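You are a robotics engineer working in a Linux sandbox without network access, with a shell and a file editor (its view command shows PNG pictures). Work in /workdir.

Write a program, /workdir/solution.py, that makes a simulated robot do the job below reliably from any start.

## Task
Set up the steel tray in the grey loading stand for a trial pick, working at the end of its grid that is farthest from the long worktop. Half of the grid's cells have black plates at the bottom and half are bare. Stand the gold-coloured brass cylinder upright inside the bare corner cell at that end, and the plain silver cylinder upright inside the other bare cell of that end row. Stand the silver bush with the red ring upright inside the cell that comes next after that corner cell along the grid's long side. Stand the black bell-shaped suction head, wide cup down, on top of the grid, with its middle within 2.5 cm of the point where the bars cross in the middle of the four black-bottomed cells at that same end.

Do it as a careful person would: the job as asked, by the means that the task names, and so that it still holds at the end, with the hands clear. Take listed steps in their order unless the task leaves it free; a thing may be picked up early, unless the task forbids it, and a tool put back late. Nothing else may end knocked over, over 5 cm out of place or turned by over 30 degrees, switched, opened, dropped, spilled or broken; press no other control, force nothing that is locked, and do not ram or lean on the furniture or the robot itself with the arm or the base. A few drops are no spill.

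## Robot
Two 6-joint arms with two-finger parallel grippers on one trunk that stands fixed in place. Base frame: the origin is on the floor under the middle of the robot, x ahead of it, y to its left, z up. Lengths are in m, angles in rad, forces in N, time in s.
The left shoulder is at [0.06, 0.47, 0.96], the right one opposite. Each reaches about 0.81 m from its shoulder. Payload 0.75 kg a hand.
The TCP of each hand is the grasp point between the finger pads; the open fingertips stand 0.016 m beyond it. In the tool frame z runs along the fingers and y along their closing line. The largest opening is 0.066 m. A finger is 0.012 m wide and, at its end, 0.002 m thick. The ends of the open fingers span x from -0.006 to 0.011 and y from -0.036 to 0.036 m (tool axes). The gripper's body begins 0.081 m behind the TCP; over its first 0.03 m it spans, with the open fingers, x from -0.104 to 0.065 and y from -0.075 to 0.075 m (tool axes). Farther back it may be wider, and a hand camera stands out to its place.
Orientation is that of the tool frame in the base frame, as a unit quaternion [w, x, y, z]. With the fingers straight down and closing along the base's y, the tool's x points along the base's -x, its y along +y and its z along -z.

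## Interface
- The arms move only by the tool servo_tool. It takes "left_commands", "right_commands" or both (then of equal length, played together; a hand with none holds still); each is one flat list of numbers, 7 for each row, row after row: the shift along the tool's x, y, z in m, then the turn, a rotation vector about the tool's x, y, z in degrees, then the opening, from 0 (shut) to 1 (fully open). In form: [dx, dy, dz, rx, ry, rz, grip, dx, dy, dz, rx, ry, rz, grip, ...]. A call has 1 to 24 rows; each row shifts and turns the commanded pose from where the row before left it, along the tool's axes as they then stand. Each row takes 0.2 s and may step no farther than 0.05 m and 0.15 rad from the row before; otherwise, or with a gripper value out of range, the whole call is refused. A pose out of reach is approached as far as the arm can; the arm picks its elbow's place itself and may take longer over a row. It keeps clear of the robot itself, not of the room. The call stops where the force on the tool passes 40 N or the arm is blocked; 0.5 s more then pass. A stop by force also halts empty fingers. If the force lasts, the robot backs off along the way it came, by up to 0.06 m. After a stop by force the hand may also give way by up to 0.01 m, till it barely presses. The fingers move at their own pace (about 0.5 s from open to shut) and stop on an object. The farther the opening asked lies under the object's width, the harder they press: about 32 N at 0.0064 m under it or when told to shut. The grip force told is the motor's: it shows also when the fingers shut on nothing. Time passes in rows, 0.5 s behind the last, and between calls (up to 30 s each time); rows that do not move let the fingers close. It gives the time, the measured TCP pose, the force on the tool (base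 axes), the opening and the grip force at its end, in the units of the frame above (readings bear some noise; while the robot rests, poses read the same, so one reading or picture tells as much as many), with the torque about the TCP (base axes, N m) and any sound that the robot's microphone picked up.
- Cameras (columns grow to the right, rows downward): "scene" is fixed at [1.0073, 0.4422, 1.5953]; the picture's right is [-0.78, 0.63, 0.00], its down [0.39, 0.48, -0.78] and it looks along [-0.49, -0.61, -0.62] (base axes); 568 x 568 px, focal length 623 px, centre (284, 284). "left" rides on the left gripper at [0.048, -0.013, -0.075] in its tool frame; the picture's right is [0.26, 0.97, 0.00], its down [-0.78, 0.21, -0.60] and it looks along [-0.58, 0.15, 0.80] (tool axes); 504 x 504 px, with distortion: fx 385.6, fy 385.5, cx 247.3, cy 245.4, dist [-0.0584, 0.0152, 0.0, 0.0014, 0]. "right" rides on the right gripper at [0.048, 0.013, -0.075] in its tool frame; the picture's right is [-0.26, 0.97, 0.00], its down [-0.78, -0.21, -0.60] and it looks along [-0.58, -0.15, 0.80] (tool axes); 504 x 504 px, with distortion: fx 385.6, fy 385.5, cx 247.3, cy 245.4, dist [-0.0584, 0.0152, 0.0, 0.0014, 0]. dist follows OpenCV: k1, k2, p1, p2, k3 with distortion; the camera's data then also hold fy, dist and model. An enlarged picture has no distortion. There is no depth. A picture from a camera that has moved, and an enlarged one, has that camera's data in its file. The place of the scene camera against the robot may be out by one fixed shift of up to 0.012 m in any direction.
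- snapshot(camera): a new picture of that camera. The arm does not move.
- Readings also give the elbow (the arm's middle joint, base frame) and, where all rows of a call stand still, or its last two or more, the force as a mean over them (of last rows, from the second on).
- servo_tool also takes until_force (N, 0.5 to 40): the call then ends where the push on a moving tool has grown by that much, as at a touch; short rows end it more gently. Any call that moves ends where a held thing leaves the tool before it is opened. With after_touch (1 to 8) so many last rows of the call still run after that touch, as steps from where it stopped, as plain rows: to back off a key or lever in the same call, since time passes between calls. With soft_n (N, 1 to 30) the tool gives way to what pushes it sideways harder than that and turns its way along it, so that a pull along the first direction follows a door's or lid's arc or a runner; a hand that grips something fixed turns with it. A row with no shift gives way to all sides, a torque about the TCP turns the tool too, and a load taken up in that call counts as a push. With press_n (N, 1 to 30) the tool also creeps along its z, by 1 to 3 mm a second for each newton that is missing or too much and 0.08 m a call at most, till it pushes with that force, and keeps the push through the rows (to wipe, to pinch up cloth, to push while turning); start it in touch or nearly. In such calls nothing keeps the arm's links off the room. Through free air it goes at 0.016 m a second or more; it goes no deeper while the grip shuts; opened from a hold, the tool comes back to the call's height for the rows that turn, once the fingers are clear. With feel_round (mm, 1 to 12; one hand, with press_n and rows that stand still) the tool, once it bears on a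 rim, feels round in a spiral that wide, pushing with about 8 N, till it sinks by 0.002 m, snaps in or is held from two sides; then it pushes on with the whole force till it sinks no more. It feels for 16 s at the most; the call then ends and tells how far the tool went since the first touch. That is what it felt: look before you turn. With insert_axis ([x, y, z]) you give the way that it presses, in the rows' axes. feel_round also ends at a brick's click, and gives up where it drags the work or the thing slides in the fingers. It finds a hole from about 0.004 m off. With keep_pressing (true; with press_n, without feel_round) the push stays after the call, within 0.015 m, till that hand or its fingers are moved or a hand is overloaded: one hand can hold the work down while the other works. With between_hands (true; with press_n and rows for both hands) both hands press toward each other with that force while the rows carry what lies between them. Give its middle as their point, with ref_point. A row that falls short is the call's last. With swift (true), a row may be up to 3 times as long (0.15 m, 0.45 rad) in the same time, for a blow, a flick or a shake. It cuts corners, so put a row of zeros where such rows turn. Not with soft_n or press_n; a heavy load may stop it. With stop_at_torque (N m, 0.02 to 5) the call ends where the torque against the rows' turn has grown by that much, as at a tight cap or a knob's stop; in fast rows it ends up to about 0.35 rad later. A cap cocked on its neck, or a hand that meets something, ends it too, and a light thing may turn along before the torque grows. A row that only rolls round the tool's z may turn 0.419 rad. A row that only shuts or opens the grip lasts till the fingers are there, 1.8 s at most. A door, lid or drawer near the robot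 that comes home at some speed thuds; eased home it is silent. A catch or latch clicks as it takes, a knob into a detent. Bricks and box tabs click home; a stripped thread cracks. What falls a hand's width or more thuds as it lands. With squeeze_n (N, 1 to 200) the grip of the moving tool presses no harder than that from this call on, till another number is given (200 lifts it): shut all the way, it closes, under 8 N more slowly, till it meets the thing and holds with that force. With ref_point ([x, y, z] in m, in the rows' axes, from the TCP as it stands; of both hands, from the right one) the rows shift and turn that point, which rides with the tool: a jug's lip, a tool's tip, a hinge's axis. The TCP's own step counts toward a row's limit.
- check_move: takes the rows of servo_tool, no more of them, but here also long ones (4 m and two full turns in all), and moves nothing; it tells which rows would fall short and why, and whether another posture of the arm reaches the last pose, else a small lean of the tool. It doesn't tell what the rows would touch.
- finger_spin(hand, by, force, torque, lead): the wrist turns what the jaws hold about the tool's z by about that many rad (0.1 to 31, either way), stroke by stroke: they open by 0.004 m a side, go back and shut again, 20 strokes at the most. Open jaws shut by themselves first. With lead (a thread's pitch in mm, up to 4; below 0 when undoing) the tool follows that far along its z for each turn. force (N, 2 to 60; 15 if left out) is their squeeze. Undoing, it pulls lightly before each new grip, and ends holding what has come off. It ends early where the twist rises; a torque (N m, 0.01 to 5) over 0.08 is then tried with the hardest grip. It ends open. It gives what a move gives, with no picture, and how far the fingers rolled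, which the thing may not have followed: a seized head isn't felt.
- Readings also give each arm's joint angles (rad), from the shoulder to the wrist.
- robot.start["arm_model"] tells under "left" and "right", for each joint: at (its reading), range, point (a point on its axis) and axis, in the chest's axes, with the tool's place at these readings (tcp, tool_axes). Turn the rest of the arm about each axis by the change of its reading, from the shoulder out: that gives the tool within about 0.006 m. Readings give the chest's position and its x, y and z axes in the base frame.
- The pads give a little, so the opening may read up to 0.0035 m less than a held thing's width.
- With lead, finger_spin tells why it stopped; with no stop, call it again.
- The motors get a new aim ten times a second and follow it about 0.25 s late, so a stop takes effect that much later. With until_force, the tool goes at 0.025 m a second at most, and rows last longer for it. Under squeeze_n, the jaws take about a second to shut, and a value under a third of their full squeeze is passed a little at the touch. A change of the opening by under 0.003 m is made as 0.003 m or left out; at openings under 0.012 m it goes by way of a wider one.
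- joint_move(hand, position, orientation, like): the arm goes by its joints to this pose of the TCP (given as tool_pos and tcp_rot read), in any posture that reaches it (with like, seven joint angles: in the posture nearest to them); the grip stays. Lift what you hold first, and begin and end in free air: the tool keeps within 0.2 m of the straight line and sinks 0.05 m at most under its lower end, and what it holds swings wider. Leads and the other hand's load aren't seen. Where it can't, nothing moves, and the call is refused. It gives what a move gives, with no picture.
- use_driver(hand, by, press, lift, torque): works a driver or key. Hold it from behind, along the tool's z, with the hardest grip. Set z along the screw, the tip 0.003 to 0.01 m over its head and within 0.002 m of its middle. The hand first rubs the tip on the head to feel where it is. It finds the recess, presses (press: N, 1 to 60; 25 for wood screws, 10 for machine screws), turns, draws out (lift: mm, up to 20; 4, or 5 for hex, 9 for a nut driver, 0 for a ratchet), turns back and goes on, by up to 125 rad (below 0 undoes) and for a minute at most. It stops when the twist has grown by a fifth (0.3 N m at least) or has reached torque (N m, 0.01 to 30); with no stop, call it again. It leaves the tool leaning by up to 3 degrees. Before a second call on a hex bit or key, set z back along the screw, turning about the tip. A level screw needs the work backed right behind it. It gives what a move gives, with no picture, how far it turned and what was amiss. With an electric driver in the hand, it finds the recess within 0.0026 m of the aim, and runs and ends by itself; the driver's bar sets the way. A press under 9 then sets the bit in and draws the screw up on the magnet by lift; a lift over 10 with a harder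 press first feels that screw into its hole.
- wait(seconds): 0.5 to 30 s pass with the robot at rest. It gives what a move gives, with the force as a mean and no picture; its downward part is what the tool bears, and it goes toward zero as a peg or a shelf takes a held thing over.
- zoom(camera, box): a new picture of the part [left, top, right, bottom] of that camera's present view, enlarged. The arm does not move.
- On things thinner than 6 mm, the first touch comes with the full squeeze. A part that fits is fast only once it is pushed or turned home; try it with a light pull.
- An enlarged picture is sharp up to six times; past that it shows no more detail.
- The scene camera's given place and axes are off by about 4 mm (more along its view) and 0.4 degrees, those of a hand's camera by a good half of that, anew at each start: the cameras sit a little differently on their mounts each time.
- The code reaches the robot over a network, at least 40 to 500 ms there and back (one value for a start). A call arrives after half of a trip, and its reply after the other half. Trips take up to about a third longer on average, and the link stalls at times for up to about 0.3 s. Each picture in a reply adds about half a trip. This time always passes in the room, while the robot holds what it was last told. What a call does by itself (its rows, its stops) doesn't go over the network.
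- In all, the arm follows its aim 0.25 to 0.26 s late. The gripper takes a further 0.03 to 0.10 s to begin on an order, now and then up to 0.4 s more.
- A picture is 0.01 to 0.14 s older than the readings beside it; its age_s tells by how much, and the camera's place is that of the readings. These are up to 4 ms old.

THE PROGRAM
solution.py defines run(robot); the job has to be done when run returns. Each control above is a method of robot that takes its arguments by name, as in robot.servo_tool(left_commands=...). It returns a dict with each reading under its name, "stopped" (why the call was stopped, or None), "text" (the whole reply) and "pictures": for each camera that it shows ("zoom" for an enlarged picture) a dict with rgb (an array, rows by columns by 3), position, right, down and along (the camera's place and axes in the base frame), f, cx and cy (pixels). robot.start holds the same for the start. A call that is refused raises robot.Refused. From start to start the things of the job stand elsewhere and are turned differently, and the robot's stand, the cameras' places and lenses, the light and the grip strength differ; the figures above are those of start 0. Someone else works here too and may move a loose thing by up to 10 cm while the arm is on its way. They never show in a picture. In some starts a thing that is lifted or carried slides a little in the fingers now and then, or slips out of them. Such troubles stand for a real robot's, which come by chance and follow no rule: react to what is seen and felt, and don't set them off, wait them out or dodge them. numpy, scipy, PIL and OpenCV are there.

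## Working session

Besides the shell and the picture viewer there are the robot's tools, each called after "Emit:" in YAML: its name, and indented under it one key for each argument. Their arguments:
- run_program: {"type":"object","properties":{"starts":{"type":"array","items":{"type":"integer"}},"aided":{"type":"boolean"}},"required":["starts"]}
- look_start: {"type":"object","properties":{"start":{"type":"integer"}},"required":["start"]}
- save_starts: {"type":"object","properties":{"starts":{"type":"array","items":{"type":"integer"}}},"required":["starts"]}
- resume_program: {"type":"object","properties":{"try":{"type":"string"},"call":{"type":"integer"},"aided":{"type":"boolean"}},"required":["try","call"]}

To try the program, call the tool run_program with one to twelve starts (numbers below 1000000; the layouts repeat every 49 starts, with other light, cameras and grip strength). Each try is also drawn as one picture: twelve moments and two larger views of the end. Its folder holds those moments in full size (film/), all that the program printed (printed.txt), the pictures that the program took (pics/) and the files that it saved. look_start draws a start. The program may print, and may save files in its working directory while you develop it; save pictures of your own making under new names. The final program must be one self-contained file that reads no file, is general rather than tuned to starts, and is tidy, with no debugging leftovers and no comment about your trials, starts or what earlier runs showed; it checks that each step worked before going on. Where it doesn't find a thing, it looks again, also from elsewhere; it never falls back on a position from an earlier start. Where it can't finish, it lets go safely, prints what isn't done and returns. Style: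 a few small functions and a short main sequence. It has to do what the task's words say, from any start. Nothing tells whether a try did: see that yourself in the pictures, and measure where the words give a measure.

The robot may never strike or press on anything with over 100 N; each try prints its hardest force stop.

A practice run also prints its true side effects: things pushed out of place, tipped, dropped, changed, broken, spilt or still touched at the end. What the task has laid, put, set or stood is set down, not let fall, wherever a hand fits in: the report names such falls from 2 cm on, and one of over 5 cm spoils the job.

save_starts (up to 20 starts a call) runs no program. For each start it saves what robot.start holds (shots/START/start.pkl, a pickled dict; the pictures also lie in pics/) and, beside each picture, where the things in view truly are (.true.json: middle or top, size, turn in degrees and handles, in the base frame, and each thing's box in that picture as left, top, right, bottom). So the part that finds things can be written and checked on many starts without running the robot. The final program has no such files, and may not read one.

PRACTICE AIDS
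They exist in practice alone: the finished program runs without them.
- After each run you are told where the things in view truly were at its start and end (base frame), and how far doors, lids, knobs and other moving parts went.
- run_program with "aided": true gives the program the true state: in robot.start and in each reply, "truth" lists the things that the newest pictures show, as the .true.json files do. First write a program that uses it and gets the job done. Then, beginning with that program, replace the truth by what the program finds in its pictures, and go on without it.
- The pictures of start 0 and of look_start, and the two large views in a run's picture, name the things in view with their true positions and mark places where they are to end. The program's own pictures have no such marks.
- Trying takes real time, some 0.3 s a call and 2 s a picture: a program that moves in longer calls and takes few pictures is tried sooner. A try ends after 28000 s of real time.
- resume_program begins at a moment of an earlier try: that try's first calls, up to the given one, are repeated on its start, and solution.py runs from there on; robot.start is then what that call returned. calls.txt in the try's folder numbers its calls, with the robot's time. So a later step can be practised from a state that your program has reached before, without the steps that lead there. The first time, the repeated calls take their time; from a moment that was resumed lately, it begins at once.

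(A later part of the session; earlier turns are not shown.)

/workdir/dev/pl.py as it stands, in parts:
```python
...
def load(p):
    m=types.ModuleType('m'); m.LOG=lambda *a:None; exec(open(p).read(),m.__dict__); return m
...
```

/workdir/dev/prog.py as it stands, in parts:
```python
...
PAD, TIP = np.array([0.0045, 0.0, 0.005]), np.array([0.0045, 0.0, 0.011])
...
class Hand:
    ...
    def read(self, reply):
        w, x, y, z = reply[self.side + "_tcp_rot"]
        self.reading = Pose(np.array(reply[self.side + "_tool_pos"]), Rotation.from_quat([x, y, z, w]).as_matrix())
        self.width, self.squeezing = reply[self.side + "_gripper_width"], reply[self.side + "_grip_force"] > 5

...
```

View /workdir/view/a.png

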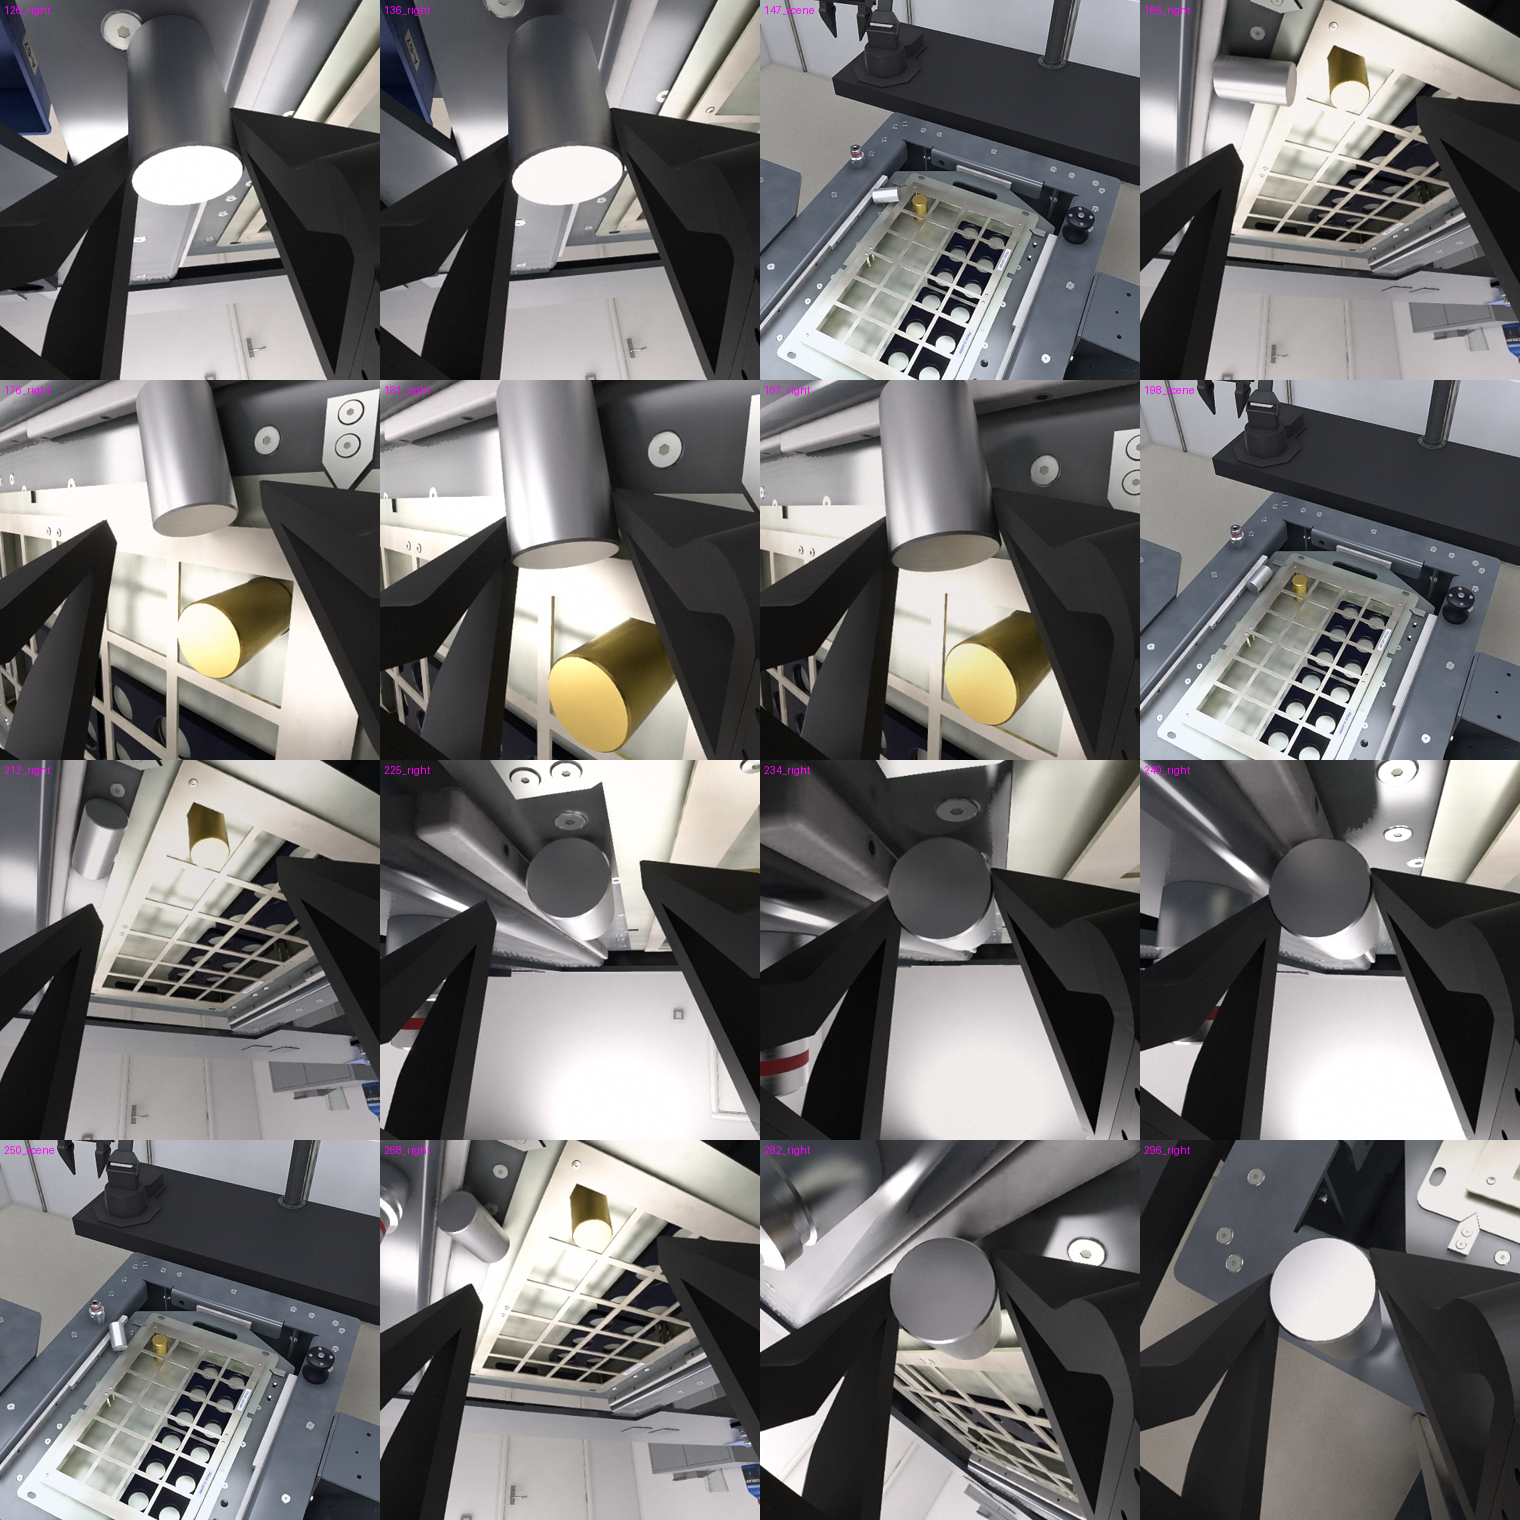

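```bash
cd /workdir; cat dev/wrap.py; cat dev/inject.py; python - <<'E'
import pickle,glob
L=pickle.load(open('runs/070_start15/log.pkl','rb'))
print(type(L),len(L))
x=L[80] if isinstance(L,list) else L
print(str(x)[:1500])
E
ls runs | grep -o "^0[0-9]*" | uniq -c | awk '{printf "%s:%s ", $2, $1}'; ls runs/*/log.pkl | wc -l
```

```text
# ---- development wrapper (not part of the final program)
import pickle as _pk, time as _time, traceback as _tb
_LOG=[]; _TXT=[]; _T={}; _NOW=[0.0]
def _fmt(a):
    if isinstance(a,np.ndarray): return str((a*1000).round(1) if np.abs(a).max()<0.09 else a.round(3))
    if isinstance(a,(float,np.floating)): return '%.4g'%a
    return str(a)
def LOG(*a):
    _TXT.append('%6.1f #%d '%(_NOW[0],len(_LOG))+' '.join(_fmt(x) for x in a))
class _Proxy:
    def __init__(s,r):
        s._r=r; s.Refused=r.Refused; s.start=s._note('start',{},r.start)
    def _note(s,n,k,rep):
        _NOW[0]=rep.get('time',_NOW[0])
        for t in rep.get('truth',[]) or []:
            o=_T.get(t['name'])
            if o and 'centre' in t and t['name'] in ('steel cell grid','brass blank','aluminium blank','red-ringed short bush','suction head') and np.abs(np.subtract(o['centre'],t['centre'])).max()>0.0015: LOG('   truth',t['name'][:9],t['centre'],t.get('tilt'))
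            _T[t['name']]=t
        if rep.get('stopped'): LOG('STOP',rep['stopped'])
        _LOG.append((n,k,{a:({c:{x:y for x,y in p.items() if x!='rgb'} for c,p in b.items()} if a=='pictures' else b) for a,b in rep.items()},dict(_T)))
        return {a:b for a,b in rep.items() if a!='truth'}
    def __getattr__(s,n):
        f=getattr(s._r,n)
        return lambda **k: s._note(n,k,f(**k))
_run=run
def run(robot):
    try: _run(_Proxy(robot))
    except Exception: _TXT.append(_tb.format_exc()); raise
    finally:
        _pk.dump(_LOG,open('log.pkl','wb')); open('log.txt','w').write('\n'.join(_TXT)+'\n')

# ---- development only: drop each part once on its way
_DROPPED=set(); _ARM={}; _RNG=[]
_carry=carry
def carry(hand, scene, part, held, plan):
    if not _RNG: _RNG.append(np.random.default_rng(int(abs(hand.robot.start['left_tool_pos'][0])*1e5)+SEED))
    if part.name not in _DROPPED and part.name[1] in WHICH:
        _DROPPED.add(part.name); _ARM.update(n=int(_RNG[0].choice(LEGS)),t=Terrain(scene.grid,{}))
    try: _carry(hand, scene, part, held, plan)
    finally: _ARM.clear()
_servo=Hand.servo
def servo(self, rows, **how):
    if _ARM and _ARM['t'].height(self.aim[None])[0]<RIM_Z-0.005:
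        _ARM['n']-=1
        if _ARM['n']<0:
            k=int(_RNG[0].integers(0,len(rows)))
            rows=[r[:6]+[min(1,(self.width+0.004)/0.066) if i>=k else 0] for i,r in enumerate(rows)]
            _ARM.clear(); _servo(self,rows); self.opening=FULL_OPENING
            raise Trouble('injected drop')
    return _servo(self,rows,**how)
Hand.servo=servo
<class 'list'> 320
('servo_tool', {'left_commands': [0.0, 0.0, 0.0, 0.0, 0.0, 0.0, 1.0]}, {'stopped': None, 'text': "time: 147.4\nleft_tool_pos: [0.2685, 0.4241, 1.0694]\nleft_tcp_rot: [0.103, 0.108, 0.989, -0.021]\nleft_contact_force: [0.4, -0.3, 0.4]\nleft_mean force: [-0.14, -0.24, 0.21]\nleft_wrist_torque: [-0.04, 0.01, 0.03]\nleft_gripper_width: 0.066\nleft_grip_force: 0.1\nleft_joint angles: [0.194, -0.623, 0.0, 2.107, 0.024, 1.45, -0.024]\nleft_elbow: [-0.064, 0.4938, 1.2379]\nright_tool_pos: [0.628, -0.2557, 0.9392]\nright_tcp_rot: [0.228, -0.149, 0.96, 0.066]\nright_contact_force: [6.3, 2.0, -6.9]\nright_mean force: [5.41, 2.48, -7.23]\nright_wrist_torque: [-0.03, -0.35, -0.02]\nright_gripper_width: 0.0382\nright_grip_force: 0.1\nright_joint angles: [0.347, 0.609, 0.0, 1.147, 0.051, 0.909, 0.017]\nright_elbow: [0.2669, -0.395, 1.1721]\nleft joints allow a turn about the tool's z of: [2.967, -2.967]\nchest position: [-0.0001, -0.0002, 0.96]\nchest axes: [[1.0, 0.0, 0.0], [0.0, 1.0, 0.0], [0.0, 0.0, 1.0]]", 'time': 147.4, 'left_tool_pos': [0.2685, 0.4241, 1.0694], 'left_tcp_rot': [0.103, 0.108, 0.989, -0.021], 'left_contact_force': [0.4, -0.3, 0.4], 'left_mean force': [-0.14, -0.24, 0.21], 'left_wrist_torque': [-0.04, 0.01, 0.03], 'left_gripper_width': 0.066, 'left_grip_force': 0.1, 'left_joint angles': [0.194, -0.623, 0.0, 2.107, 0.024, 1.45, -0.024], 'left_elbow': [-0.064, 0.4938, 1.2379], 'right_tool_pos':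 [0.628, -0.2557, 0.9392], 'right_tcp_rot': [0.228, -0.149, 0.96, 0.066], 'right
004:1 005:1 006:1 007:6 008:2 009:2 010:1 011:1 012:12 013:1 014:12 015:10 016:1 017:1 018:2 019:1 020:1 021:8 022:8 023:6 024:4 025:8 026:12 027:2 028:12 029:1 030:1 031:1 032:12 033:12 034:1 035:12 036:2 037:1 038:1 039:12 040:2 041:12 043:1 044:1 045:12 046:1 048:1 049:1 050:1 051:1 052:1 053:1 054:1 055:1 056:1 057:6 058:12 059:1 060:1 061:1 063:1 064:4 065:3 066:1 067:4 068:1 069:8 070:3 071:3 072:12 165
```

```bash
cd /workdir; python - <<'E'
import pickle,glob
L=pickle.load(open('runs/070_start15/log.pkl','rb'))
print(L[100][3]['aluminium blank'])
E
grep -l "truth aluminium.* \([6-9][0-9]\|1[0-9][0-9]\)$" runs/*/log.txt | wc -l
```

```text
{'name': 'aluminium blank', 'centre': [0.621, -0.241, 0.846], 'size': [0.035, 0.035, 0.06], 'yaw': 90.0, 'tilt': 90, 'foot_top_z': [0.823, 0.87]}
21
```

```bash
cd /workdir; cat > dev/ends.py <<'E'
import pickle,glob,re,numpy as np
from scipy.spatial.transform import Rotation as Rot
np.set_printoptions(precision=3,suppress=True,linewidth=200)
for f in sorted(glob.glob('runs/*/log.txt')):
    T=open(f).read().split('\n')
    try: L=pickle.load(open(f.replace('.txt','.pkl'),'rb'))
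    except Exception: continue
    for name in ('aluminium blank','brass blank'):
        def truth(n): return L[min(n,len(L)-1)][3].get(name)
        ev=[]
        for l in T:
            m=re.match(r'\s*[\d.]+ #(\d+) (.*)',l)
            if m: ev.append((int(m[1]),m[2]))
        for i,(n,t) in enumerate(ev):
            if not (t.startswith('TROUBLE') and 'held?' not in t and ('injected' in t or 'left the tool' in t)): continue
            # the call of the drop
            k=max(m for m,u in ev[:i+1] if ('injected' in u or 'left the tool' in u) and m<=n)
            k=min(m for m,u in ev[:i+1] if ('injected' in u or 'left the tool' in u) and m>=k-3)
            rep=L[k-1][2]
            if 'right_tool_pos' not in rep: continue
            p=np.array(rep['right_tool_pos']); w,x,y,z=rep['right_tcp_rot']; R=Rot.from_quat([x,y,z,w]).as_matrix()
            before=truth(k-1)
            if not before or np.linalg.norm(np.array(before['centre'])-p)>0.35: continue
            lastplan=[u for m,u in ev[:i] if u.startswith('plan')]
            nxt=[(m,u) for m,u in ev[i:] if u.startswith('plan')]
            if not nxt or not lastplan: continue
            m,u=nxt[0]; ly=truth(m)
            if not ly or not 50<ly.get('tilt',0)<130 or before.get('tilt',0)>25: continue
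            g=re.match(r'plan [\d.]+ (?:TIP)?\s*([\d.]+) (-?[\d.]+) pick \[(.*?)\] \[(.*?)\]',u)
            if not g: continue
            a=np.radians(float(g[2])); fz=np.array(g[3].split(),float); fx=np.array(g[4].split(),float)
            ax=-(fx*np.sin(a)+fz*np.cos(a))
            lab=None
            for j in range(m,len(L)):
                if any(q>m and q<j and v.startswith('TROUBLE') and 'left the tool' in v for q,v in ev): break
                tt=truth(j).get('tilt',0)
                if tt<8 or tt>172: lab=1 if tt<8 else -1; break
            if lab is None: continue
            g0=re.match(r'plan [\d.]+ (?:TIP)?\s*([\d.]+) (-?[\d.]+)',lastplan[-1]); a0=np.radians(float(g0[2]))
            axh=-(R[:,0]*np.sin(a0)+R[:,2]*np.cos(a0)); mid=p+R@[.0045,0,.005]-0.02*axh
            top=lab*ax; c=np.array(ly['centre'])
            start=[truth(j)['centre'] for j in range(k,0,-1) if truth(j) and truth(j)['centre'][2]<0.8915][0]
            u_=lambda v:(v*[1,1,0])/np.linalg.norm(v[:2])
            print(f[5:-8].ljust(14),name[:3],'inj' if 'injected' in t else 'nat','ok' if lab>0 else 'WRONG','top',top.round(2),'tilt',ly['tilt'],'| frompick %.2f'%(top@u_(c-start)),'fromslip %.2f (%.0f mm)'%(top@u_(c-mid),1000*np.linalg.norm((c-mid)[:2])),'lean %.2f (%.2f)'%(top@u_(axh),np.linalg.norm(axh[:2])),'z %.3f'%c[2])
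E
python dev/ends.py
```

```text
018_start24    alu nat WRONG top [ 0.34  0.92 -0.21] tilt 103 | frompick nan fromslip 0.98 (78 mm) lean -0.30 (0.09) z 0.856
025_start3     bra nat ok top [-0.37  0.93 -0.02] tilt 90 | frompick nan fromslip 1.00 (43 mm) lean 0.57 (0.03) z 0.878
063_start202   alu nat ok top [0.28 0.94 0.22] tilt 77 | frompick nan fromslip 0.98 (60 mm) lean -0.11 (0.04) z 0.852/workdir/dev/ends.py:43: RuntimeWarning: invalid value encountered in divide
  u_=lambda v:(v*[1,1,0])/np.linalg.norm(v[:2])
```

```bash
cd /workdir; python - <<'E'
s=open('dev/ends.py').read()
s=s.replace("before=truth(k-1)\n","pl=[m for m,u in ev[:i] if u.startswith('plan')]\n            if not pl: continue\n            before=truth(pl[-1])\n")
s=s.replace("start=[truth(j)['centre'] for j in range(k,0,-1) if truth(j) and truth(j)['centre'][2]<0.8915][0]","start=before['centre']")
s=s.replace("""            if not ly or not 50<ly.get('tilt',0)<130 or before.get('tilt',0)>25: continue""","""            if not ly or not 50<ly.get('tilt',0)<130 or before.get('tilt',0)>25: continue""")
open('dev/ends.py','w').write(s)
E
python dev/ends.py
```

```text
018_start24    alu nat WRONG top [ 0.34  0.92 -0.21] tilt 103 | frompick 0.95 fromslip 0.98 (78 mm) lean -0.30 (0.09) z 0.856
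018_start25    alu inj WRONG top [0.05 0.98 0.21] tilt 79 | frompick 0.93 fromslip -0.49 (31 mm) lean 0.30 (0.06) z 0.852
024_start26    alu inj ok top [-0.06 -0.91  0.42] tilt 63 | frompick -0.91 fromslip 0.91 (71 mm) lean -0.60 (0.03) z 0.858
024_start3     bra inj ok top [ 1.    0.01 -0.04] tilt 90 | frompick 0.30 fromslip 0.99 (66 mm) lean -0.99 (0.04) z 0.849
025_start3     bra nat ok top [-0.37  0.93 -0.02] tilt 90 | frompick 0.96 fromslip 1.00 (43 mm) lean 0.57 (0.03) z 0.878
063_start202   alu nat ok top [0.28 0.94 0.22] tilt 77 | frompick 0.97 fromslip 0.98 (60 mm) lean -0.11 (0.04) z 0.852
067_start20    alu inj ok top [ 0.42 -0.91  0.07] tilt 90 | frompick 0.60 fromslip 1.00 (78 mm) lean 0.88 (0.05) z 0.877
067_start20    bra inj ok top [ 1.    0.06 -0.03] tilt 90 | frompick 0.36 fromslip 1.00 (59 mm) lean 0.52 (0.08) z 0.849
067_start41    alu inj ok top [0.03 0.97 0.25] tilt 78 | frompick 0.86 fromslip 0.27 (46 mm) lean 0.86 (0.07) z 0.852
067_start41    bra inj ok top [ 0.17 -0.95 -0.28] tilt 105 | frompick -0.40 fromslip -0.56 (84 mm) lean -0.82 (0.05) z 0.853
069_start15    alu inj ok top [0.98 0.16 0.02] tilt 90 | frompick 0.57 fromslip 0.81 (78 mm) lean 0.42 (0.06) z 0.878
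069_start18    alu inj ok top [-1.   -0.06 -0.05] tilt 90 | frompick 0.93 fromslip 0.88 (51 mm) lean -0.34 (0.05) z 0.878
069_start27    alu inj ok top [-0.98  0.22 -0.03] tilt 90 | frompick 0.34 fromslip 0.88 (49 mm) lean 0.18 (0.05) z 0.846
069_start35    alu inj ok top [-0.98 -0.21 -0.03] tilt 90 | frompick 0.94 fromslip 0.71 (51 mm) lean -0.57 (0.03) z 0.878
069_start44    alu inj ok top [-0.13  0.98  0.18] tilt 85 | frompick 0.70 fromslip -0.03 (26 mm) lean 0.53 (0.04) z 0.849
069_start47    alu inj ok top [0.08 0.99 0.05] tilt 85 | frompick 0.99 fromslip 0.88 (53 mm) lean 0.68 (0.04) z 0.849
069_start8     alu inj ok top [-0.03  0.97  0.24] tilt 75 | frompick 0.95 fromslip 0.83 (17 mm) lean -0.83 (0.05) z 0.853
070_start15    alu inj ok top [-1.    0.02 -0.04] tilt 90 | frompick 0.48 fromslip 0.31 (15 mm) lean -0.87 (0.07) z 0.846
070_start8     alu inj ok top [0.18 0.96 0.21] tilt 78 | frompick 0.98 fromslip 0.73 (18 mm) lean -0.76 (0.05) z 0.852
```

Emit:
run_program:
  starts: [217,218,219,220,221,222,223,224,225,226,227,228]

```text
start 217: the program ran to its end; ended at 288 s after 191 calls; force stops 0; side effects: none; picture: runs/073_start217/film.png
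truly, at the start (base frame, m): red-ringed short bush middle [0.495, -0.285, 0.889], turned 56.0 degrees; second outer open grid cell top [0.599, -0.098, 0.795], turned 90.0 degrees; aluminium blank middle [0.677, -0.279, 0.89], turned -60.0 degrees; first inner open grid cell top [0.532, -0.033, 0.795], turned 90.0 degrees; brass blank middle [0.416, -0.289, 0.89], turned 107.0 degrees; first outer open grid cell top [0.532, -0.098, 0.795], turned 90.0 degrees; suction head middle [0.52, 0.281, 0.89], turned -106.0 degrees; steel cell grid middle [0.698, -0.002, 0.817], turned 90.0 degrees; vent button middle [0.52, 0.281, 0.922], slid to -0.0 (shut 0.0, open 0.003); black nest plate middle [0.599, 0.063, 0.8], turned 90.0 degrees
truly, at the end (base frame, m): red-ringed short bush middle [0.6, -0.096, 0.824], turned 65.0 degrees; second outer open grid cell top [0.599, -0.098, 0.795], turned 90.0 degrees; aluminium blank middle [0.534, -0.029, 0.825], turned -39.0 degrees; brass blank middle [0.533, -0.097, 0.825], turned 116.0 degrees; first outer open grid cell top [0.532, -0.098, 0.795], turned 90.0 degrees; suction head middle [0.568, 0.06, 0.87], turned -127.0 degrees; steel cell grid middle [0.696, -0.003, 0.817], turned 90.0 degrees
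truly, parts that move: vent button slides from 0 (shut) to 3 (open) mm: -0 at the start, -0 to -0 on the way, -0 at the end; sliding carrier plate slides from 0 (shut) to 240 (open) mm: 0 at the start, 0 to 0 on the way, 0 at the end; gauge carriage slides from 0 (shut) to 85 (open) mm: 0 at the start, 0 to 0 on the way, 0 at the end

start 218: the program ran to its end; ended at 378 s after 216 calls; force stops 0; side effects: none; picture: runs/073_start218/film.png
truly, at the start (base frame, m): red-ringed short bush middle [0.559, -0.247, 0.889], turned 73.0 degrees; second outer open grid cell top [0.599, -0.098, 0.795], turned 90.0 degrees; aluminium blank middle [0.642, -0.242, 0.89], turned 151.0 degrees; first inner open grid cell top [0.532, -0.033, 0.795], turned 90.0 degrees; brass blank middle [0.343, -0.249, 0.89], turned 146.0 degrees; first outer open grid cell top [0.532, -0.098, 0.795], turned 90.0 degrees; suction head middle [0.402, 0.26, 0.89], turned -95.0 degrees; steel cell grid middle [0.698, -0.002, 0.817], turned 90.0 degrees; vent button middle [0.402, 0.26, 0.922], slid to -0.0 (shut 0.0, open 0.003); black nest plate middle [0.599, 0.063, 0.8], turned 90.0 degrees
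truly, at the end (base frame, m): red-ringed short bush middle [0.602, -0.098, 0.824], turned 94.0 degrees; second outer open grid cell top [0.599, -0.098, 0.795], turned 90.0 degrees; aluminium blank middle [0.536, -0.034, 0.825], turned 172.0 degrees; first inner open grid cell top [0.532, -0.033, 0.795], turned 90.0 degrees; brass blank middle [0.533, -0.1, 0.825], turned 156.0 degrees; first outer open grid cell top [0.532, -0.098, 0.795], turned 90.0 degrees; suction head middle [0.571, 0.062, 0.87], turned -103.0 degrees; steel cell grid middle [0.698, -0.002, 0.817], turned 90.0 degrees
truly, parts that move: vent button slides from 0 (shut) to 3 (open) mm: -0 at the start, -0 to -0 on the way, -0 at the end; sliding carrier plate slides from 0 (shut) to 240 (open) mm: 0 at the start, 0 to 0 on the way, 0 at the end

start 219: the program ran to its end; ended at 388 s after 205 calls; force stops 0; side effects: none; picture: runs/073_start219/film.png
truly, at the start (base frame, m): red-ringed short bush middle [0.44, -0.287, 0.889], turned -77.0 degrees; second outer open grid cell top [0.599, -0.098, 0.795], turned 90.0 degrees; aluminium blank middle [0.507, -0.265, 0.89], turned 114.0 degrees; brass blank middle [0.339, -0.256, 0.89], turned -151.0 degrees; suction head middle [0.458, 0.253, 0.89], turned 39.0 degrees; steel cell grid middle [0.698, -0.002, 0.817], turned 90.0 degrees; vent button middle [0.458, 0.253, 0.922], slid to -0.0 (shut 0.0, open 0.003); black nest plate middle [0.599, 0.063, 0.8], turned 90.0 degrees
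truly, at the end (base frame, m): red-ringed short bush middle [0.603, -0.096, 0.824], turned -64.0 degrees; second outer open grid cell top [0.599, -0.098, 0.795], turned 90.0 degrees; aluminium blank middle [0.534, -0.032, 0.825], turned 127.0 degrees; brass blank middle [0.536, -0.098, 0.825], turned -150.0 degrees; suction head middle [0.568, 0.062, 0.87], turned 29.0 degrees; steel cell grid middle [0.698, -0.002, 0.817], turned 90.0 degrees
truly, parts that move: vent button slides from 0 (shut) to 3 (open) mm: -0 at the start, -0 to -0 on the way, -0 at the end; sliding carrier plate slides from 0 (shut) to 240 (open) mm: 0 at the start, 0 to 0 on the way, 0 at the end

start 220: the program ran to its end; ended at 290 s after 184 calls; force stops 0; side effects: none; picture: runs/073_start220/film.png
truly, at the start (base frame, m): red-ringed short bush middle [0.475, -0.296, 0.889], turned -25.0 degrees; second outer open grid cell top [0.599, -0.148, 0.795], turned 90.0 degrees; aluminium blank middle [0.608, -0.341, 0.89], turned -45.0 degrees; first inner open grid cell top [0.532, -0.083, 0.795], turned 90.0 degrees; brass blank middle [0.312, -0.209, 0.89], turned 62.0 degrees; first outer open grid cell top [0.532, -0.148, 0.795], turned 90.0 degrees; suction head middle [0.477, 0.22, 0.89], turned -93.0 degrees; steel cell grid middle [0.698, -0.052, 0.817], turned 90.0 degrees; vent button middle [0.477, 0.22, 0.922], slid to -0.0 (shut 0.0, open 0.003); black nest plate middle [0.599, 0.013, 0.8], turned 90.0 degrees
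truly, at the end (base frame, m): red-ringed short bush middle [0.601, -0.145, 0.824], turned -15.0 degrees; second outer open grid cell top [0.599, -0.148, 0.795], turned 90.0 degrees; aluminium blank middle [0.534, -0.08, 0.825], turned -15.0 degrees; first inner open grid cell top [0.532, -0.083, 0.795], turned 90.0 degrees; brass blank middle [0.532, -0.145, 0.825], turned 52.0 degrees; first outer open grid cell top [0.532, -0.148, 0.795], turned 90.0 degrees; suction head middle [0.569, 0.013, 0.87], turned -114.0 degrees; steel cell grid middle [0.697, -0.051, 0.817], turned 90.0 degrees
truly, parts that move: vent button slides from 0 (shut) to 3 (open) mm: -0 at the start, -0 to -0 on the way, -0 at the end; sliding carrier plate slides from 0 (shut) to 240 (open) mm: 0 at the start, 0 to 0 on the way, 0 at the end

start 221: the program ran to its end; ended at 351 s after 200 calls; force stops 0; side effects: none; picture: runs/073_start221/film.png
truly, at the start (base frame, m): red-ringed short bush middle [0.413, -0.274, 0.889], turned -139.0 degrees; second outer open grid cell top [0.599, -0.098, 0.795], turned 90.0 degrees; aluminium blank middle [0.643, -0.239, 0.89], turned 74.0 degrees; first inner open grid cell top [0.532, -0.033, 0.795], turned 90.0 degrees; brass blank middle [0.338, -0.174, 0.89], turned 108.0 degrees; first outer open grid cell top [0.532, -0.098, 0.795], turned 90.0 degrees; suction head middle [0.533, 0.268, 0.89], turned -141.0 degrees; steel cell grid middle [0.698, -0.001, 0.817], turned 90.0 degrees; vent button middle [0.533, 0.268, 0.922], slid to -0.0 (shut 0.0, open 0.003); black nest plate middle [0.599, 0.064, 0.8], turned 90.0 degrees
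truly, at the end (base frame, m): red-ringed short bush middle [0.602, -0.098, 0.824], turned -130.0 degrees; second outer open grid cell top [0.599, -0.098, 0.795], turned 90.0 degrees; aluminium blank middle [0.535, -0.032, 0.825], turned 95.0 degrees; first inner open grid cell top [0.532, -0.033, 0.795], turned 90.0 degrees; brass blank middle [0.533, -0.098, 0.825], turned 102.0 degrees; first outer open grid cell top [0.532, -0.098, 0.795], turned 90.0 degrees; suction head middle [0.57, 0.063, 0.87], turned -159.0 degrees; steel cell grid middle [0.698, -0.001, 0.817], turned 90.0 degrees
truly, parts that move: vent button slides from 0 (shut) to 3 (open) mm: -0 at the start, -0 to -0 on the way, -0 at the end; sliding carrier plate slides from 0 (shut) to 240 (open) mm: 0 at the start, 0 to 0 on the way, 0 at the end

start 222: the program ran to its end; ended at 541 s after 302 calls; force stops 0; side effects: none; picture: runs/073_start222/film.png
truly, at the start (base frame, m): red-ringed short bush middle [0.426, -0.291, 0.889], turned 114.0 degrees; second outer open grid cell top [0.599, -0.098, 0.795], turned 90.0 degrees; aluminium blank middle [0.514, -0.251, 0.89], turned -20.0 degrees; first inner open grid cell top [0.532, -0.033, 0.795], turned 90.0 degrees; brass blank middle [0.345, -0.203, 0.89], turned 71.0 degrees; first outer open grid cell top [0.532, -0.098, 0.795], turned 90.0 degrees; suction head middle [0.43, 0.247, 0.89], turned -179.0 degrees; steel cell grid middle [0.698, -0.002, 0.817], turned 90.0 degrees; vent button middle [0.43, 0.247, 0.922], slid to -0.0 (shut 0.0, open 0.003); black nest plate middle [0.599, 0.063, 0.8], turned 90.0 degrees
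truly, at the end (base frame, m): red-ringed short bush middle [0.604, -0.1, 0.824], turned 125.0 degrees; second outer open grid cell top [0.599, -0.098, 0.795], turned 90.0 degrees; aluminium blank middle [0.537, -0.035, 0.825], turned 34.0 degrees; first inner open grid cell top [0.532, -0.033, 0.795], turned 90.0 degrees; brass blank middle [0.534, -0.098, 0.825], turned 61.0 degrees; first outer open grid cell top [0.532, -0.098, 0.795], turned 90.0 degrees; suction head middle [0.572, 0.06, 0.87], turned 168.0 degrees; steel cell grid middle [0.699, -0.003, 0.817], turned 91.0 degrees
truly, parts that move: vent button slides from 0 (shut) to 3 (open) mm: -0 at the start, -0 to -0 on the way, -0 at the end; sliding carrier plate slides from 0 (shut) to 240 (open) mm: 0 at the start, 0 to 0.2 on the way, 0.2 at the end

start 223: the program ran to its end; ended at 430 s after 249 calls; force stops 0; side effects: none; picture: runs/073_start223/film.png
truly, at the start (base frame, m): red-ringed short bush middle [0.479, -0.251, 0.889], turned -160.0 degrees; second outer open grid cell top [0.599, -0.098, 0.795], turned 90.0 degrees; aluminium blank middle [0.539, -0.265, 0.89], turned 158.0 degrees; first inner open grid cell top [0.532, -0.033, 0.795], turned 90.0 degrees; brass blank middle [0.378, -0.251, 0.89], turned 99.0 degrees; first outer open grid cell top [0.532, -0.098, 0.795], turned 90.0 degrees; suction head middle [0.47, 0.288, 0.89], turned -179.0 degrees; steel cell grid middle [0.698, -0.002, 0.817], turned 90.0 degrees; vent button middle [0.47, 0.288, 0.922], slid to -0.0 (shut 0.0, open 0.003); black nest plate middle [0.599, 0.063, 0.8], turned 90.0 degrees
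truly, at the end (base frame, m): red-ringed short bush middle [0.601, -0.097, 0.824], turned -152.0 degrees; second outer open grid cell top [0.599, -0.098, 0.795], turned 90.0 degrees; aluminium blank middle [0.534, -0.031, 0.825], turned 175.0 degrees; brass blank middle [0.532, -0.098, 0.825], turned 106.0 degrees; first outer open grid cell top [0.532, -0.098, 0.795], turned 90.0 degrees; suction head middle [0.57, 0.06, 0.87], turned 163.0 degrees; steel cell grid middle [0.698, -0.002, 0.817], turned 90.0 degrees
truly, parts that move: vent button slides from 0 (shut) to 3 (open) mm: -0 at the start, -0 to -0 on the way, -0 at the end; sliding carrier plate slides from 0 (shut) to 240 (open) mm: 0 at the start, 0 to 0 on the way, 0 at the end

start 224: the program ran to its end; ended at 370 s after 235 calls; force stops 0; side effects: none; picture: runs/073_start224/film.png
truly, at the start (base frame, m): red-ringed short bush middle [0.483, -0.27, 0.889], turned 12.0 degrees; second outer open grid cell top [0.599, -0.098, 0.795], turned 90.0 degrees; aluminium blank middle [0.627, -0.268, 0.89], turned -142.0 degrees; first inner open grid cell top [0.532, -0.033, 0.795], turned 90.0 degrees; brass blank middle [0.408, -0.261, 0.89], turned -173.0 degrees; first outer open grid cell top [0.532, -0.098, 0.795], turned 90.0 degrees; suction head middle [0.494, 0.275, 0.89], turned 33.0 degrees; steel cell grid middle [0.698, -0.001, 0.817], turned 90.0 degrees; vent button middle [0.494, 0.275, 0.922], slid to -0.0 (shut 0.0, open 0.003); black nest plate middle [0.599, 0.064, 0.8], turned 90.0 degrees
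truly, at the end (base frame, m): red-ringed short bush middle [0.603, -0.095, 0.824], turned 22.0 degrees; second outer open grid cell top [0.599, -0.098, 0.795], turned 90.0 degrees; aluminium blank middle [0.533, -0.032, 0.825], turned -121.0 degrees; first inner open grid cell top [0.532, -0.033, 0.795], turned 90.0 degrees; brass blank middle [0.532, -0.097, 0.825], turned -166.0 degrees; first outer open grid cell top [0.532, -0.098, 0.795], turned 90.0 degrees; suction head middle [0.566, 0.064, 0.87], turned 15.0 degrees; steel cell grid middle [0.697, -0.001, 0.817], turned 90.0 degrees
truly, parts that move: vent button slides from 0 (shut) to 3 (open) mm: -0 at the start, -0 to -0 on the way, -0 at the end; sliding carrier plate slides from 0 (shut) to 240 (open) mm: 0 at the start, 0 to 0 on the way, 0 at the end

start 225: the program ran to its end; ended at 289 s after 186 calls; force stops 0; side effects: none; picture: runs/073_start225/film.png
truly, at the start (base frame, m): red-ringed short bush middle [0.5, -0.299, 0.889], turned -111.0 degrees; aluminium blank middle [0.646, -0.266, 0.89], turned -114.0 degrees; first inner open grid cell top [0.532, -0.033, 0.795], turned 90.0 degrees; brass blank middle [0.314, -0.173, 0.89], turned -106.0 degrees; suction head middle [0.566, 0.249, 0.89], turned 76.0 degrees; steel cell grid middle [0.698, -0.001, 0.817], turned 90.0 degrees; vent button middle [0.566, 0.249, 0.922], slid to -0.0 (shut 0.0, open 0.003); black nest plate middle [0.599, 0.064, 0.8], turned 90.0 degrees
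truly, at the end (base frame, m): red-ringed short bush middle [0.6, -0.097, 0.824], turned -91.0 degrees; second outer open grid cell top [0.599, -0.098, 0.795], turned 90.0 degrees; aluminium blank middle [0.535, -0.031, 0.825], turned -94.0 degrees; first inner open grid cell top [0.532, -0.033, 0.795], turned 90.0 degrees; brass blank middle [0.533, -0.095, 0.825], turned -116.0 degrees; suction head middle [0.569, 0.062, 0.87], turned 57.0 degrees; steel cell grid middle [0.698, -0.001, 0.817], turned 90.0 degrees
truly, parts that move: vent button slides from 0 (shut) to 3 (open) mm: -0 at the start, -0 to -0 on the way, -0 at the end; sliding carrier plate slides from 0 (shut) to 240 (open) mm: 0 at the start, 0 to 0 on the way, 0 at the end

start 226: the program ran to its end; ended at 422 s after 232 calls; force stops 0; side effects: none; picture: runs/073_start226/film.png
truly, at the start (base frame, m): red-ringed short bush middle [0.432, -0.25, 0.889], turned -133.0 degrees; second outer open grid cell top [0.599, -0.098, 0.795], turned 90.0 degrees; aluminium blank middle [0.653, -0.3, 0.89], turned 7.0 degrees; first inner open grid cell top [0.532, -0.033, 0.795], turned 90.0 degrees; brass blank middle [0.29, -0.282, 0.89], turned -82.0 degrees; first outer open grid cell top [0.532, -0.098, 0.795], turned 90.0 degrees; suction head middle [0.564, 0.271, 0.89], turned 178.0 degrees; steel cell grid middle [0.698, -0.002, 0.817], turned 90.0 degrees; vent button middle [0.564, 0.271, 0.922], slid to -0.0 (shut 0.0, open 0.003); black nest plate middle [0.599, 0.063, 0.8], turned 90.0 degrees
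truly, at the end (base frame, m): red-ringed short bush middle [0.6, -0.097, 0.824], turned -109.0 degrees; second outer open grid cell top [0.599, -0.098, 0.795], turned 90.0 degrees; aluminium blank middle [0.534, -0.031, 0.825], turned 28.0 degrees; first inner open grid cell top [0.532, -0.033, 0.795], turned 90.0 degrees; brass blank middle [0.531, -0.097, 0.825], turned -82.0 degrees; first outer open grid cell top [0.532, -0.098, 0.795], turned 90.0 degrees; suction head middle [0.566, 0.063, 0.87], turned 158.0 degrees; steel cell grid middle [0.698, -0.002, 0.817], turned 90.0 degrees
truly, parts that move: vent button slides from 0 (shut) to 3 (open) mm: -0 at the start, -0 to -0 on the way, -0 at the end; sliding carrier plate slides from 0 (shut) to 240 (open) mm: 0 at the start, 0 to 0 on the way, 0 at the end

start 227: the program ran to its end; ended at 384 s after 188 calls; force stops 0; side effects: none; picture: runs/073_start227/film.png
truly, at the start (base frame, m): red-ringed short bush middle [0.507, -0.297, 0.889], turned -152.0 degrees; second outer open grid cell top [0.599, -0.148, 0.795], turned 90.0 degrees; aluminium blank middle [0.684, -0.316, 0.89], turned 55.0 degrees; brass blank middle [0.358, -0.302, 0.89], turned -128.0 degrees; first outer open grid cell top [0.532, -0.148, 0.795], turned 90.0 degrees; suction head middle [0.521, 0.21, 0.89], turned -11.0 degrees; steel cell grid middle [0.698, -0.052, 0.817], turned 90.0 degrees; vent button middle [0.521, 0.21, 0.922], slid to -0.0 (shut 0.0, open 0.003); black nest plate middle [0.599, 0.013, 0.8], turned 90.0 degrees
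truly, at the end (base frame, m): red-ringed short bush middle [0.602, -0.148, 0.824], turned -142.0 degrees; second outer open grid cell top [0.599, -0.148, 0.795], turned 90.0 degrees; aluminium blank middle [0.535, -0.084, 0.825], turned 84.0 degrees; brass blank middle [0.535, -0.148, 0.825], turned -127.0 degrees; suction head middle [0.57, 0.01, 0.87], turned -22.0 degrees; steel cell grid middle [0.697, -0.052, 0.817], turned 90.0 degrees
truly, parts that move: vent button slides from 0 (shut) to 3 (open) mm: -0 at the start, -0 to -0 on the way, -0 at the end; sliding carrier plate slides from 0 (shut) to 240 (open) mm: 0 at the start, 0 to 0 on the way, 0 at the end

start 228: the program ran to its end; ended at 306 s after 190 calls; force stops 0; side effects: none; picture: runs/073_start228/film.png
truly, at the start (base frame, m): red-ringed short bush middle [0.545, -0.247, 0.889], turned 107.0 degrees; second outer open grid cell top [0.599, -0.098, 0.795], turned 90.0 degrees; aluminium blank middle [0.642, -0.268, 0.89], turned -9.0 degrees; brass blank middle [0.319, -0.231, 0.89], turned 55.0 degrees; suction head middle [0.478, 0.284, 0.89], turned -21.0 degrees; steel cell grid middle [0.698, -0.001, 0.817], turned 90.0 degrees; vent button middle [0.478, 0.284, 0.922], slid to -0.0 (shut 0.0, open 0.003); black nest plate middle [0.599, 0.064, 0.8], turned 90.0 degrees
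truly, at the end (base frame, m): red-ringed short bush middle [0.601, -0.096, 0.824], turned 127.0 degrees; second outer open grid cell top [0.599, -0.098, 0.795], turned 90.0 degrees; aluminium blank middle [0.534, -0.03, 0.825], turned 11.0 degrees; brass blank middle [0.533, -0.097, 0.825], turned 55.0 degrees; suction head middle [0.567, 0.063, 0.87], turned -40.0 degrees; steel cell grid middle [0.698, -0.001, 0.817], turned 90.0 degrees
truly, parts that move: vent button slides from 0 (shut) to 3 (open) mm: -0 at the start, -0 to -0 on the way, -0 at the end; sliding carrier plate slides from 0 (shut) to 240 (open) mm: 0 at the start, 0 to 0 on the way, 0 at the end
```

```bash
cd /workdir; cmp solution.py dev/final_v12.py && cmp solution.py runs/073_start228/solution.py && echo same; for d in runs/073_*; do echo "$(basename $d) [$(cat $d/printed.txt)] $(ls $d/pics | grep png | sed 's/.png//; s/^[0-9]*_//' | cut -c1 | tr -d '\n')"; done; grep -n -i "start [0-9]\|trial\|debug\|earlier\|truth" solution.py; tail -16 solution.py
```

```text
same
073_start217 [] lrsszsszzzzrrrrszzzrrszzzzrrrszzrrszzzzrrrszrrszzzzllllsllszzzz
073_start218 [] lrsszsszzzzzrrrrszzzrszzzzzzrrrrszzzzzzrrszzzzrrrszzzrrszzzzrrrszrrszzzzllllsllszzzz
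073_start219 [] lrsszsszzzzzrrrrszzzrrszzzzrszzzzzrrrrszzrrszzzzrrrszrrszzzzllllsllszzzz
073_start220 [] lrsszsszzzzzrrrrszzzrrszzzzrrrszzrrszzzzrrrszrrszzzzllllsllszzzz
073_start221 [] lrsszsszzzzrrszzzzzrrrrszzzrrszzzzrrrszzrrszzzzrrrszrrszzzzllllsllszzzz
073_start222 [] lrsszsszzzzzzzrrrrszzzrrszzzzrrszzzzzzzzrrrrszzrszzzzzzzzzzzzrzrrrrszzrrszzzzrrrszzrrszzzzrrrszrrszzzzllllsllszzzz
073_start223 [] lrsszsszzzzzzzrrrrszzzrrszzzzrrrszzrszzzzrrrrszzrrszzzzrrrszrszzzzzrrrrszrrszzzzllllsllszzzz
073_start224 [] lrsszsszzzzzrrrrszzzrrszzzzrrrszzzzzzrszzzzrrrrrszzzzzzrrszzzzrrrszrrszzzzllllsllszzzz
073_start225 [] lrsszsszzzzzzzrrrrszzzrrszzzzrrrszzrrszzzzrrrszrrszzzzllllsllszzzz
073_start226 [] lrsszsszzzzzrrrrszzzrrszzzzrrrszzrrszzzzrrrszrszzzzzzzrzrrrrszrrszzzzllllsllszzzz
073_start227 [] lrsszsszzzzzrrrrszzzrrszzzzrrrszzrrszzzzrrrszrrszzzzllllsllszzzz
073_start228 [] lrsszsszzzzzzzrrrrszzzrrszzzzrrrszzrrszzzzrrrszrrszzzzllllsllszzrzz
1:"""Sets up the steel tray for a trial pick: three parts into cells of its grid, the suction head on top of it.
                hand.forget()
    return done


def run(robot):
    hands = {side: Hand(robot, side) for side in ("left", "right")}
    for hand in hands.values():
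        back_off(hand)
    try:
        done = work(hands, Scene(robot))
    except Trouble as trouble:
        print("Stopped:", trouble)
        done = set()
    for part in PARTS:
        if part not in done:
            print("Not done: the", part.name, "is not in its place")
```

View /workdir/runs/073_start222/film.png

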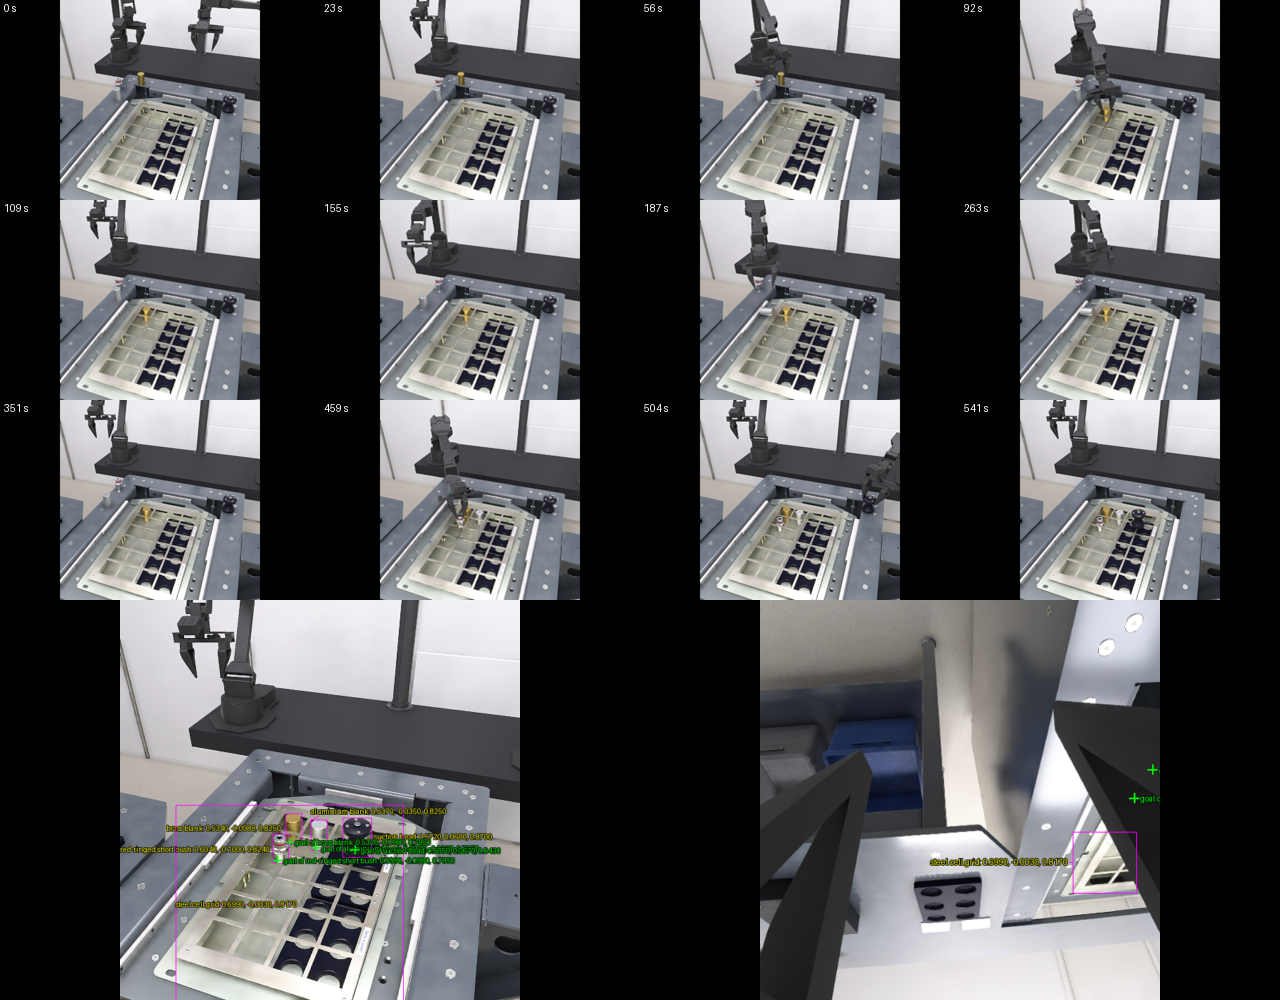

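```bash
cd /workdir; python - <<'E'
import glob,re,os
from PIL import Image, ImageDraw
ev=[]
for d in sorted(glob.glob('runs/07[23]_*')):
    if d.endswith(('216','222')): continue
    names=sorted(os.path.basename(p)[:-4] for p in glob.glob(d+'/pics/*.png'))
    s=''.join(n.split('_')[1][0] for n in names)
    for m in re.finditer(r'[rl]{3}sz*([rl])s',s):
        i=m.start(1); ev.append((d,names[i],names[i+1]))
print(ev)
S=300; o=Image.new('RGB',(S*4,S*((len(ev)+1)//2)))
for k,(d,a,b) in enumerate(ev):
    for j,n in enumerate((a,b)):
        im=Image.open(f'{d}/pics/{n}.png').convert('RGB').resize((S,S)); ImageDraw.Draw(im).text((4,4),d[-3:]+' '+n,fill=(255,0,255))
        o.paste(im,(S*((k%2)*2+j),S*(k//2)))
o.save('view/a.png')
E
```

```text
[('runs/072_start213', '047_right', '060_scene'), ('runs/072_start213', '087_right', '097_scene'), ('runs/073_start218', '037_right', '046_scene'), ('runs/073_start223', '097_right', '109_scene'), ('runs/073_start223', '178_right', '187_scene'), ('runs/073_start224', '099_right', '108_scene'), ('runs/073_start226', '142_right', '152_scene')]
```

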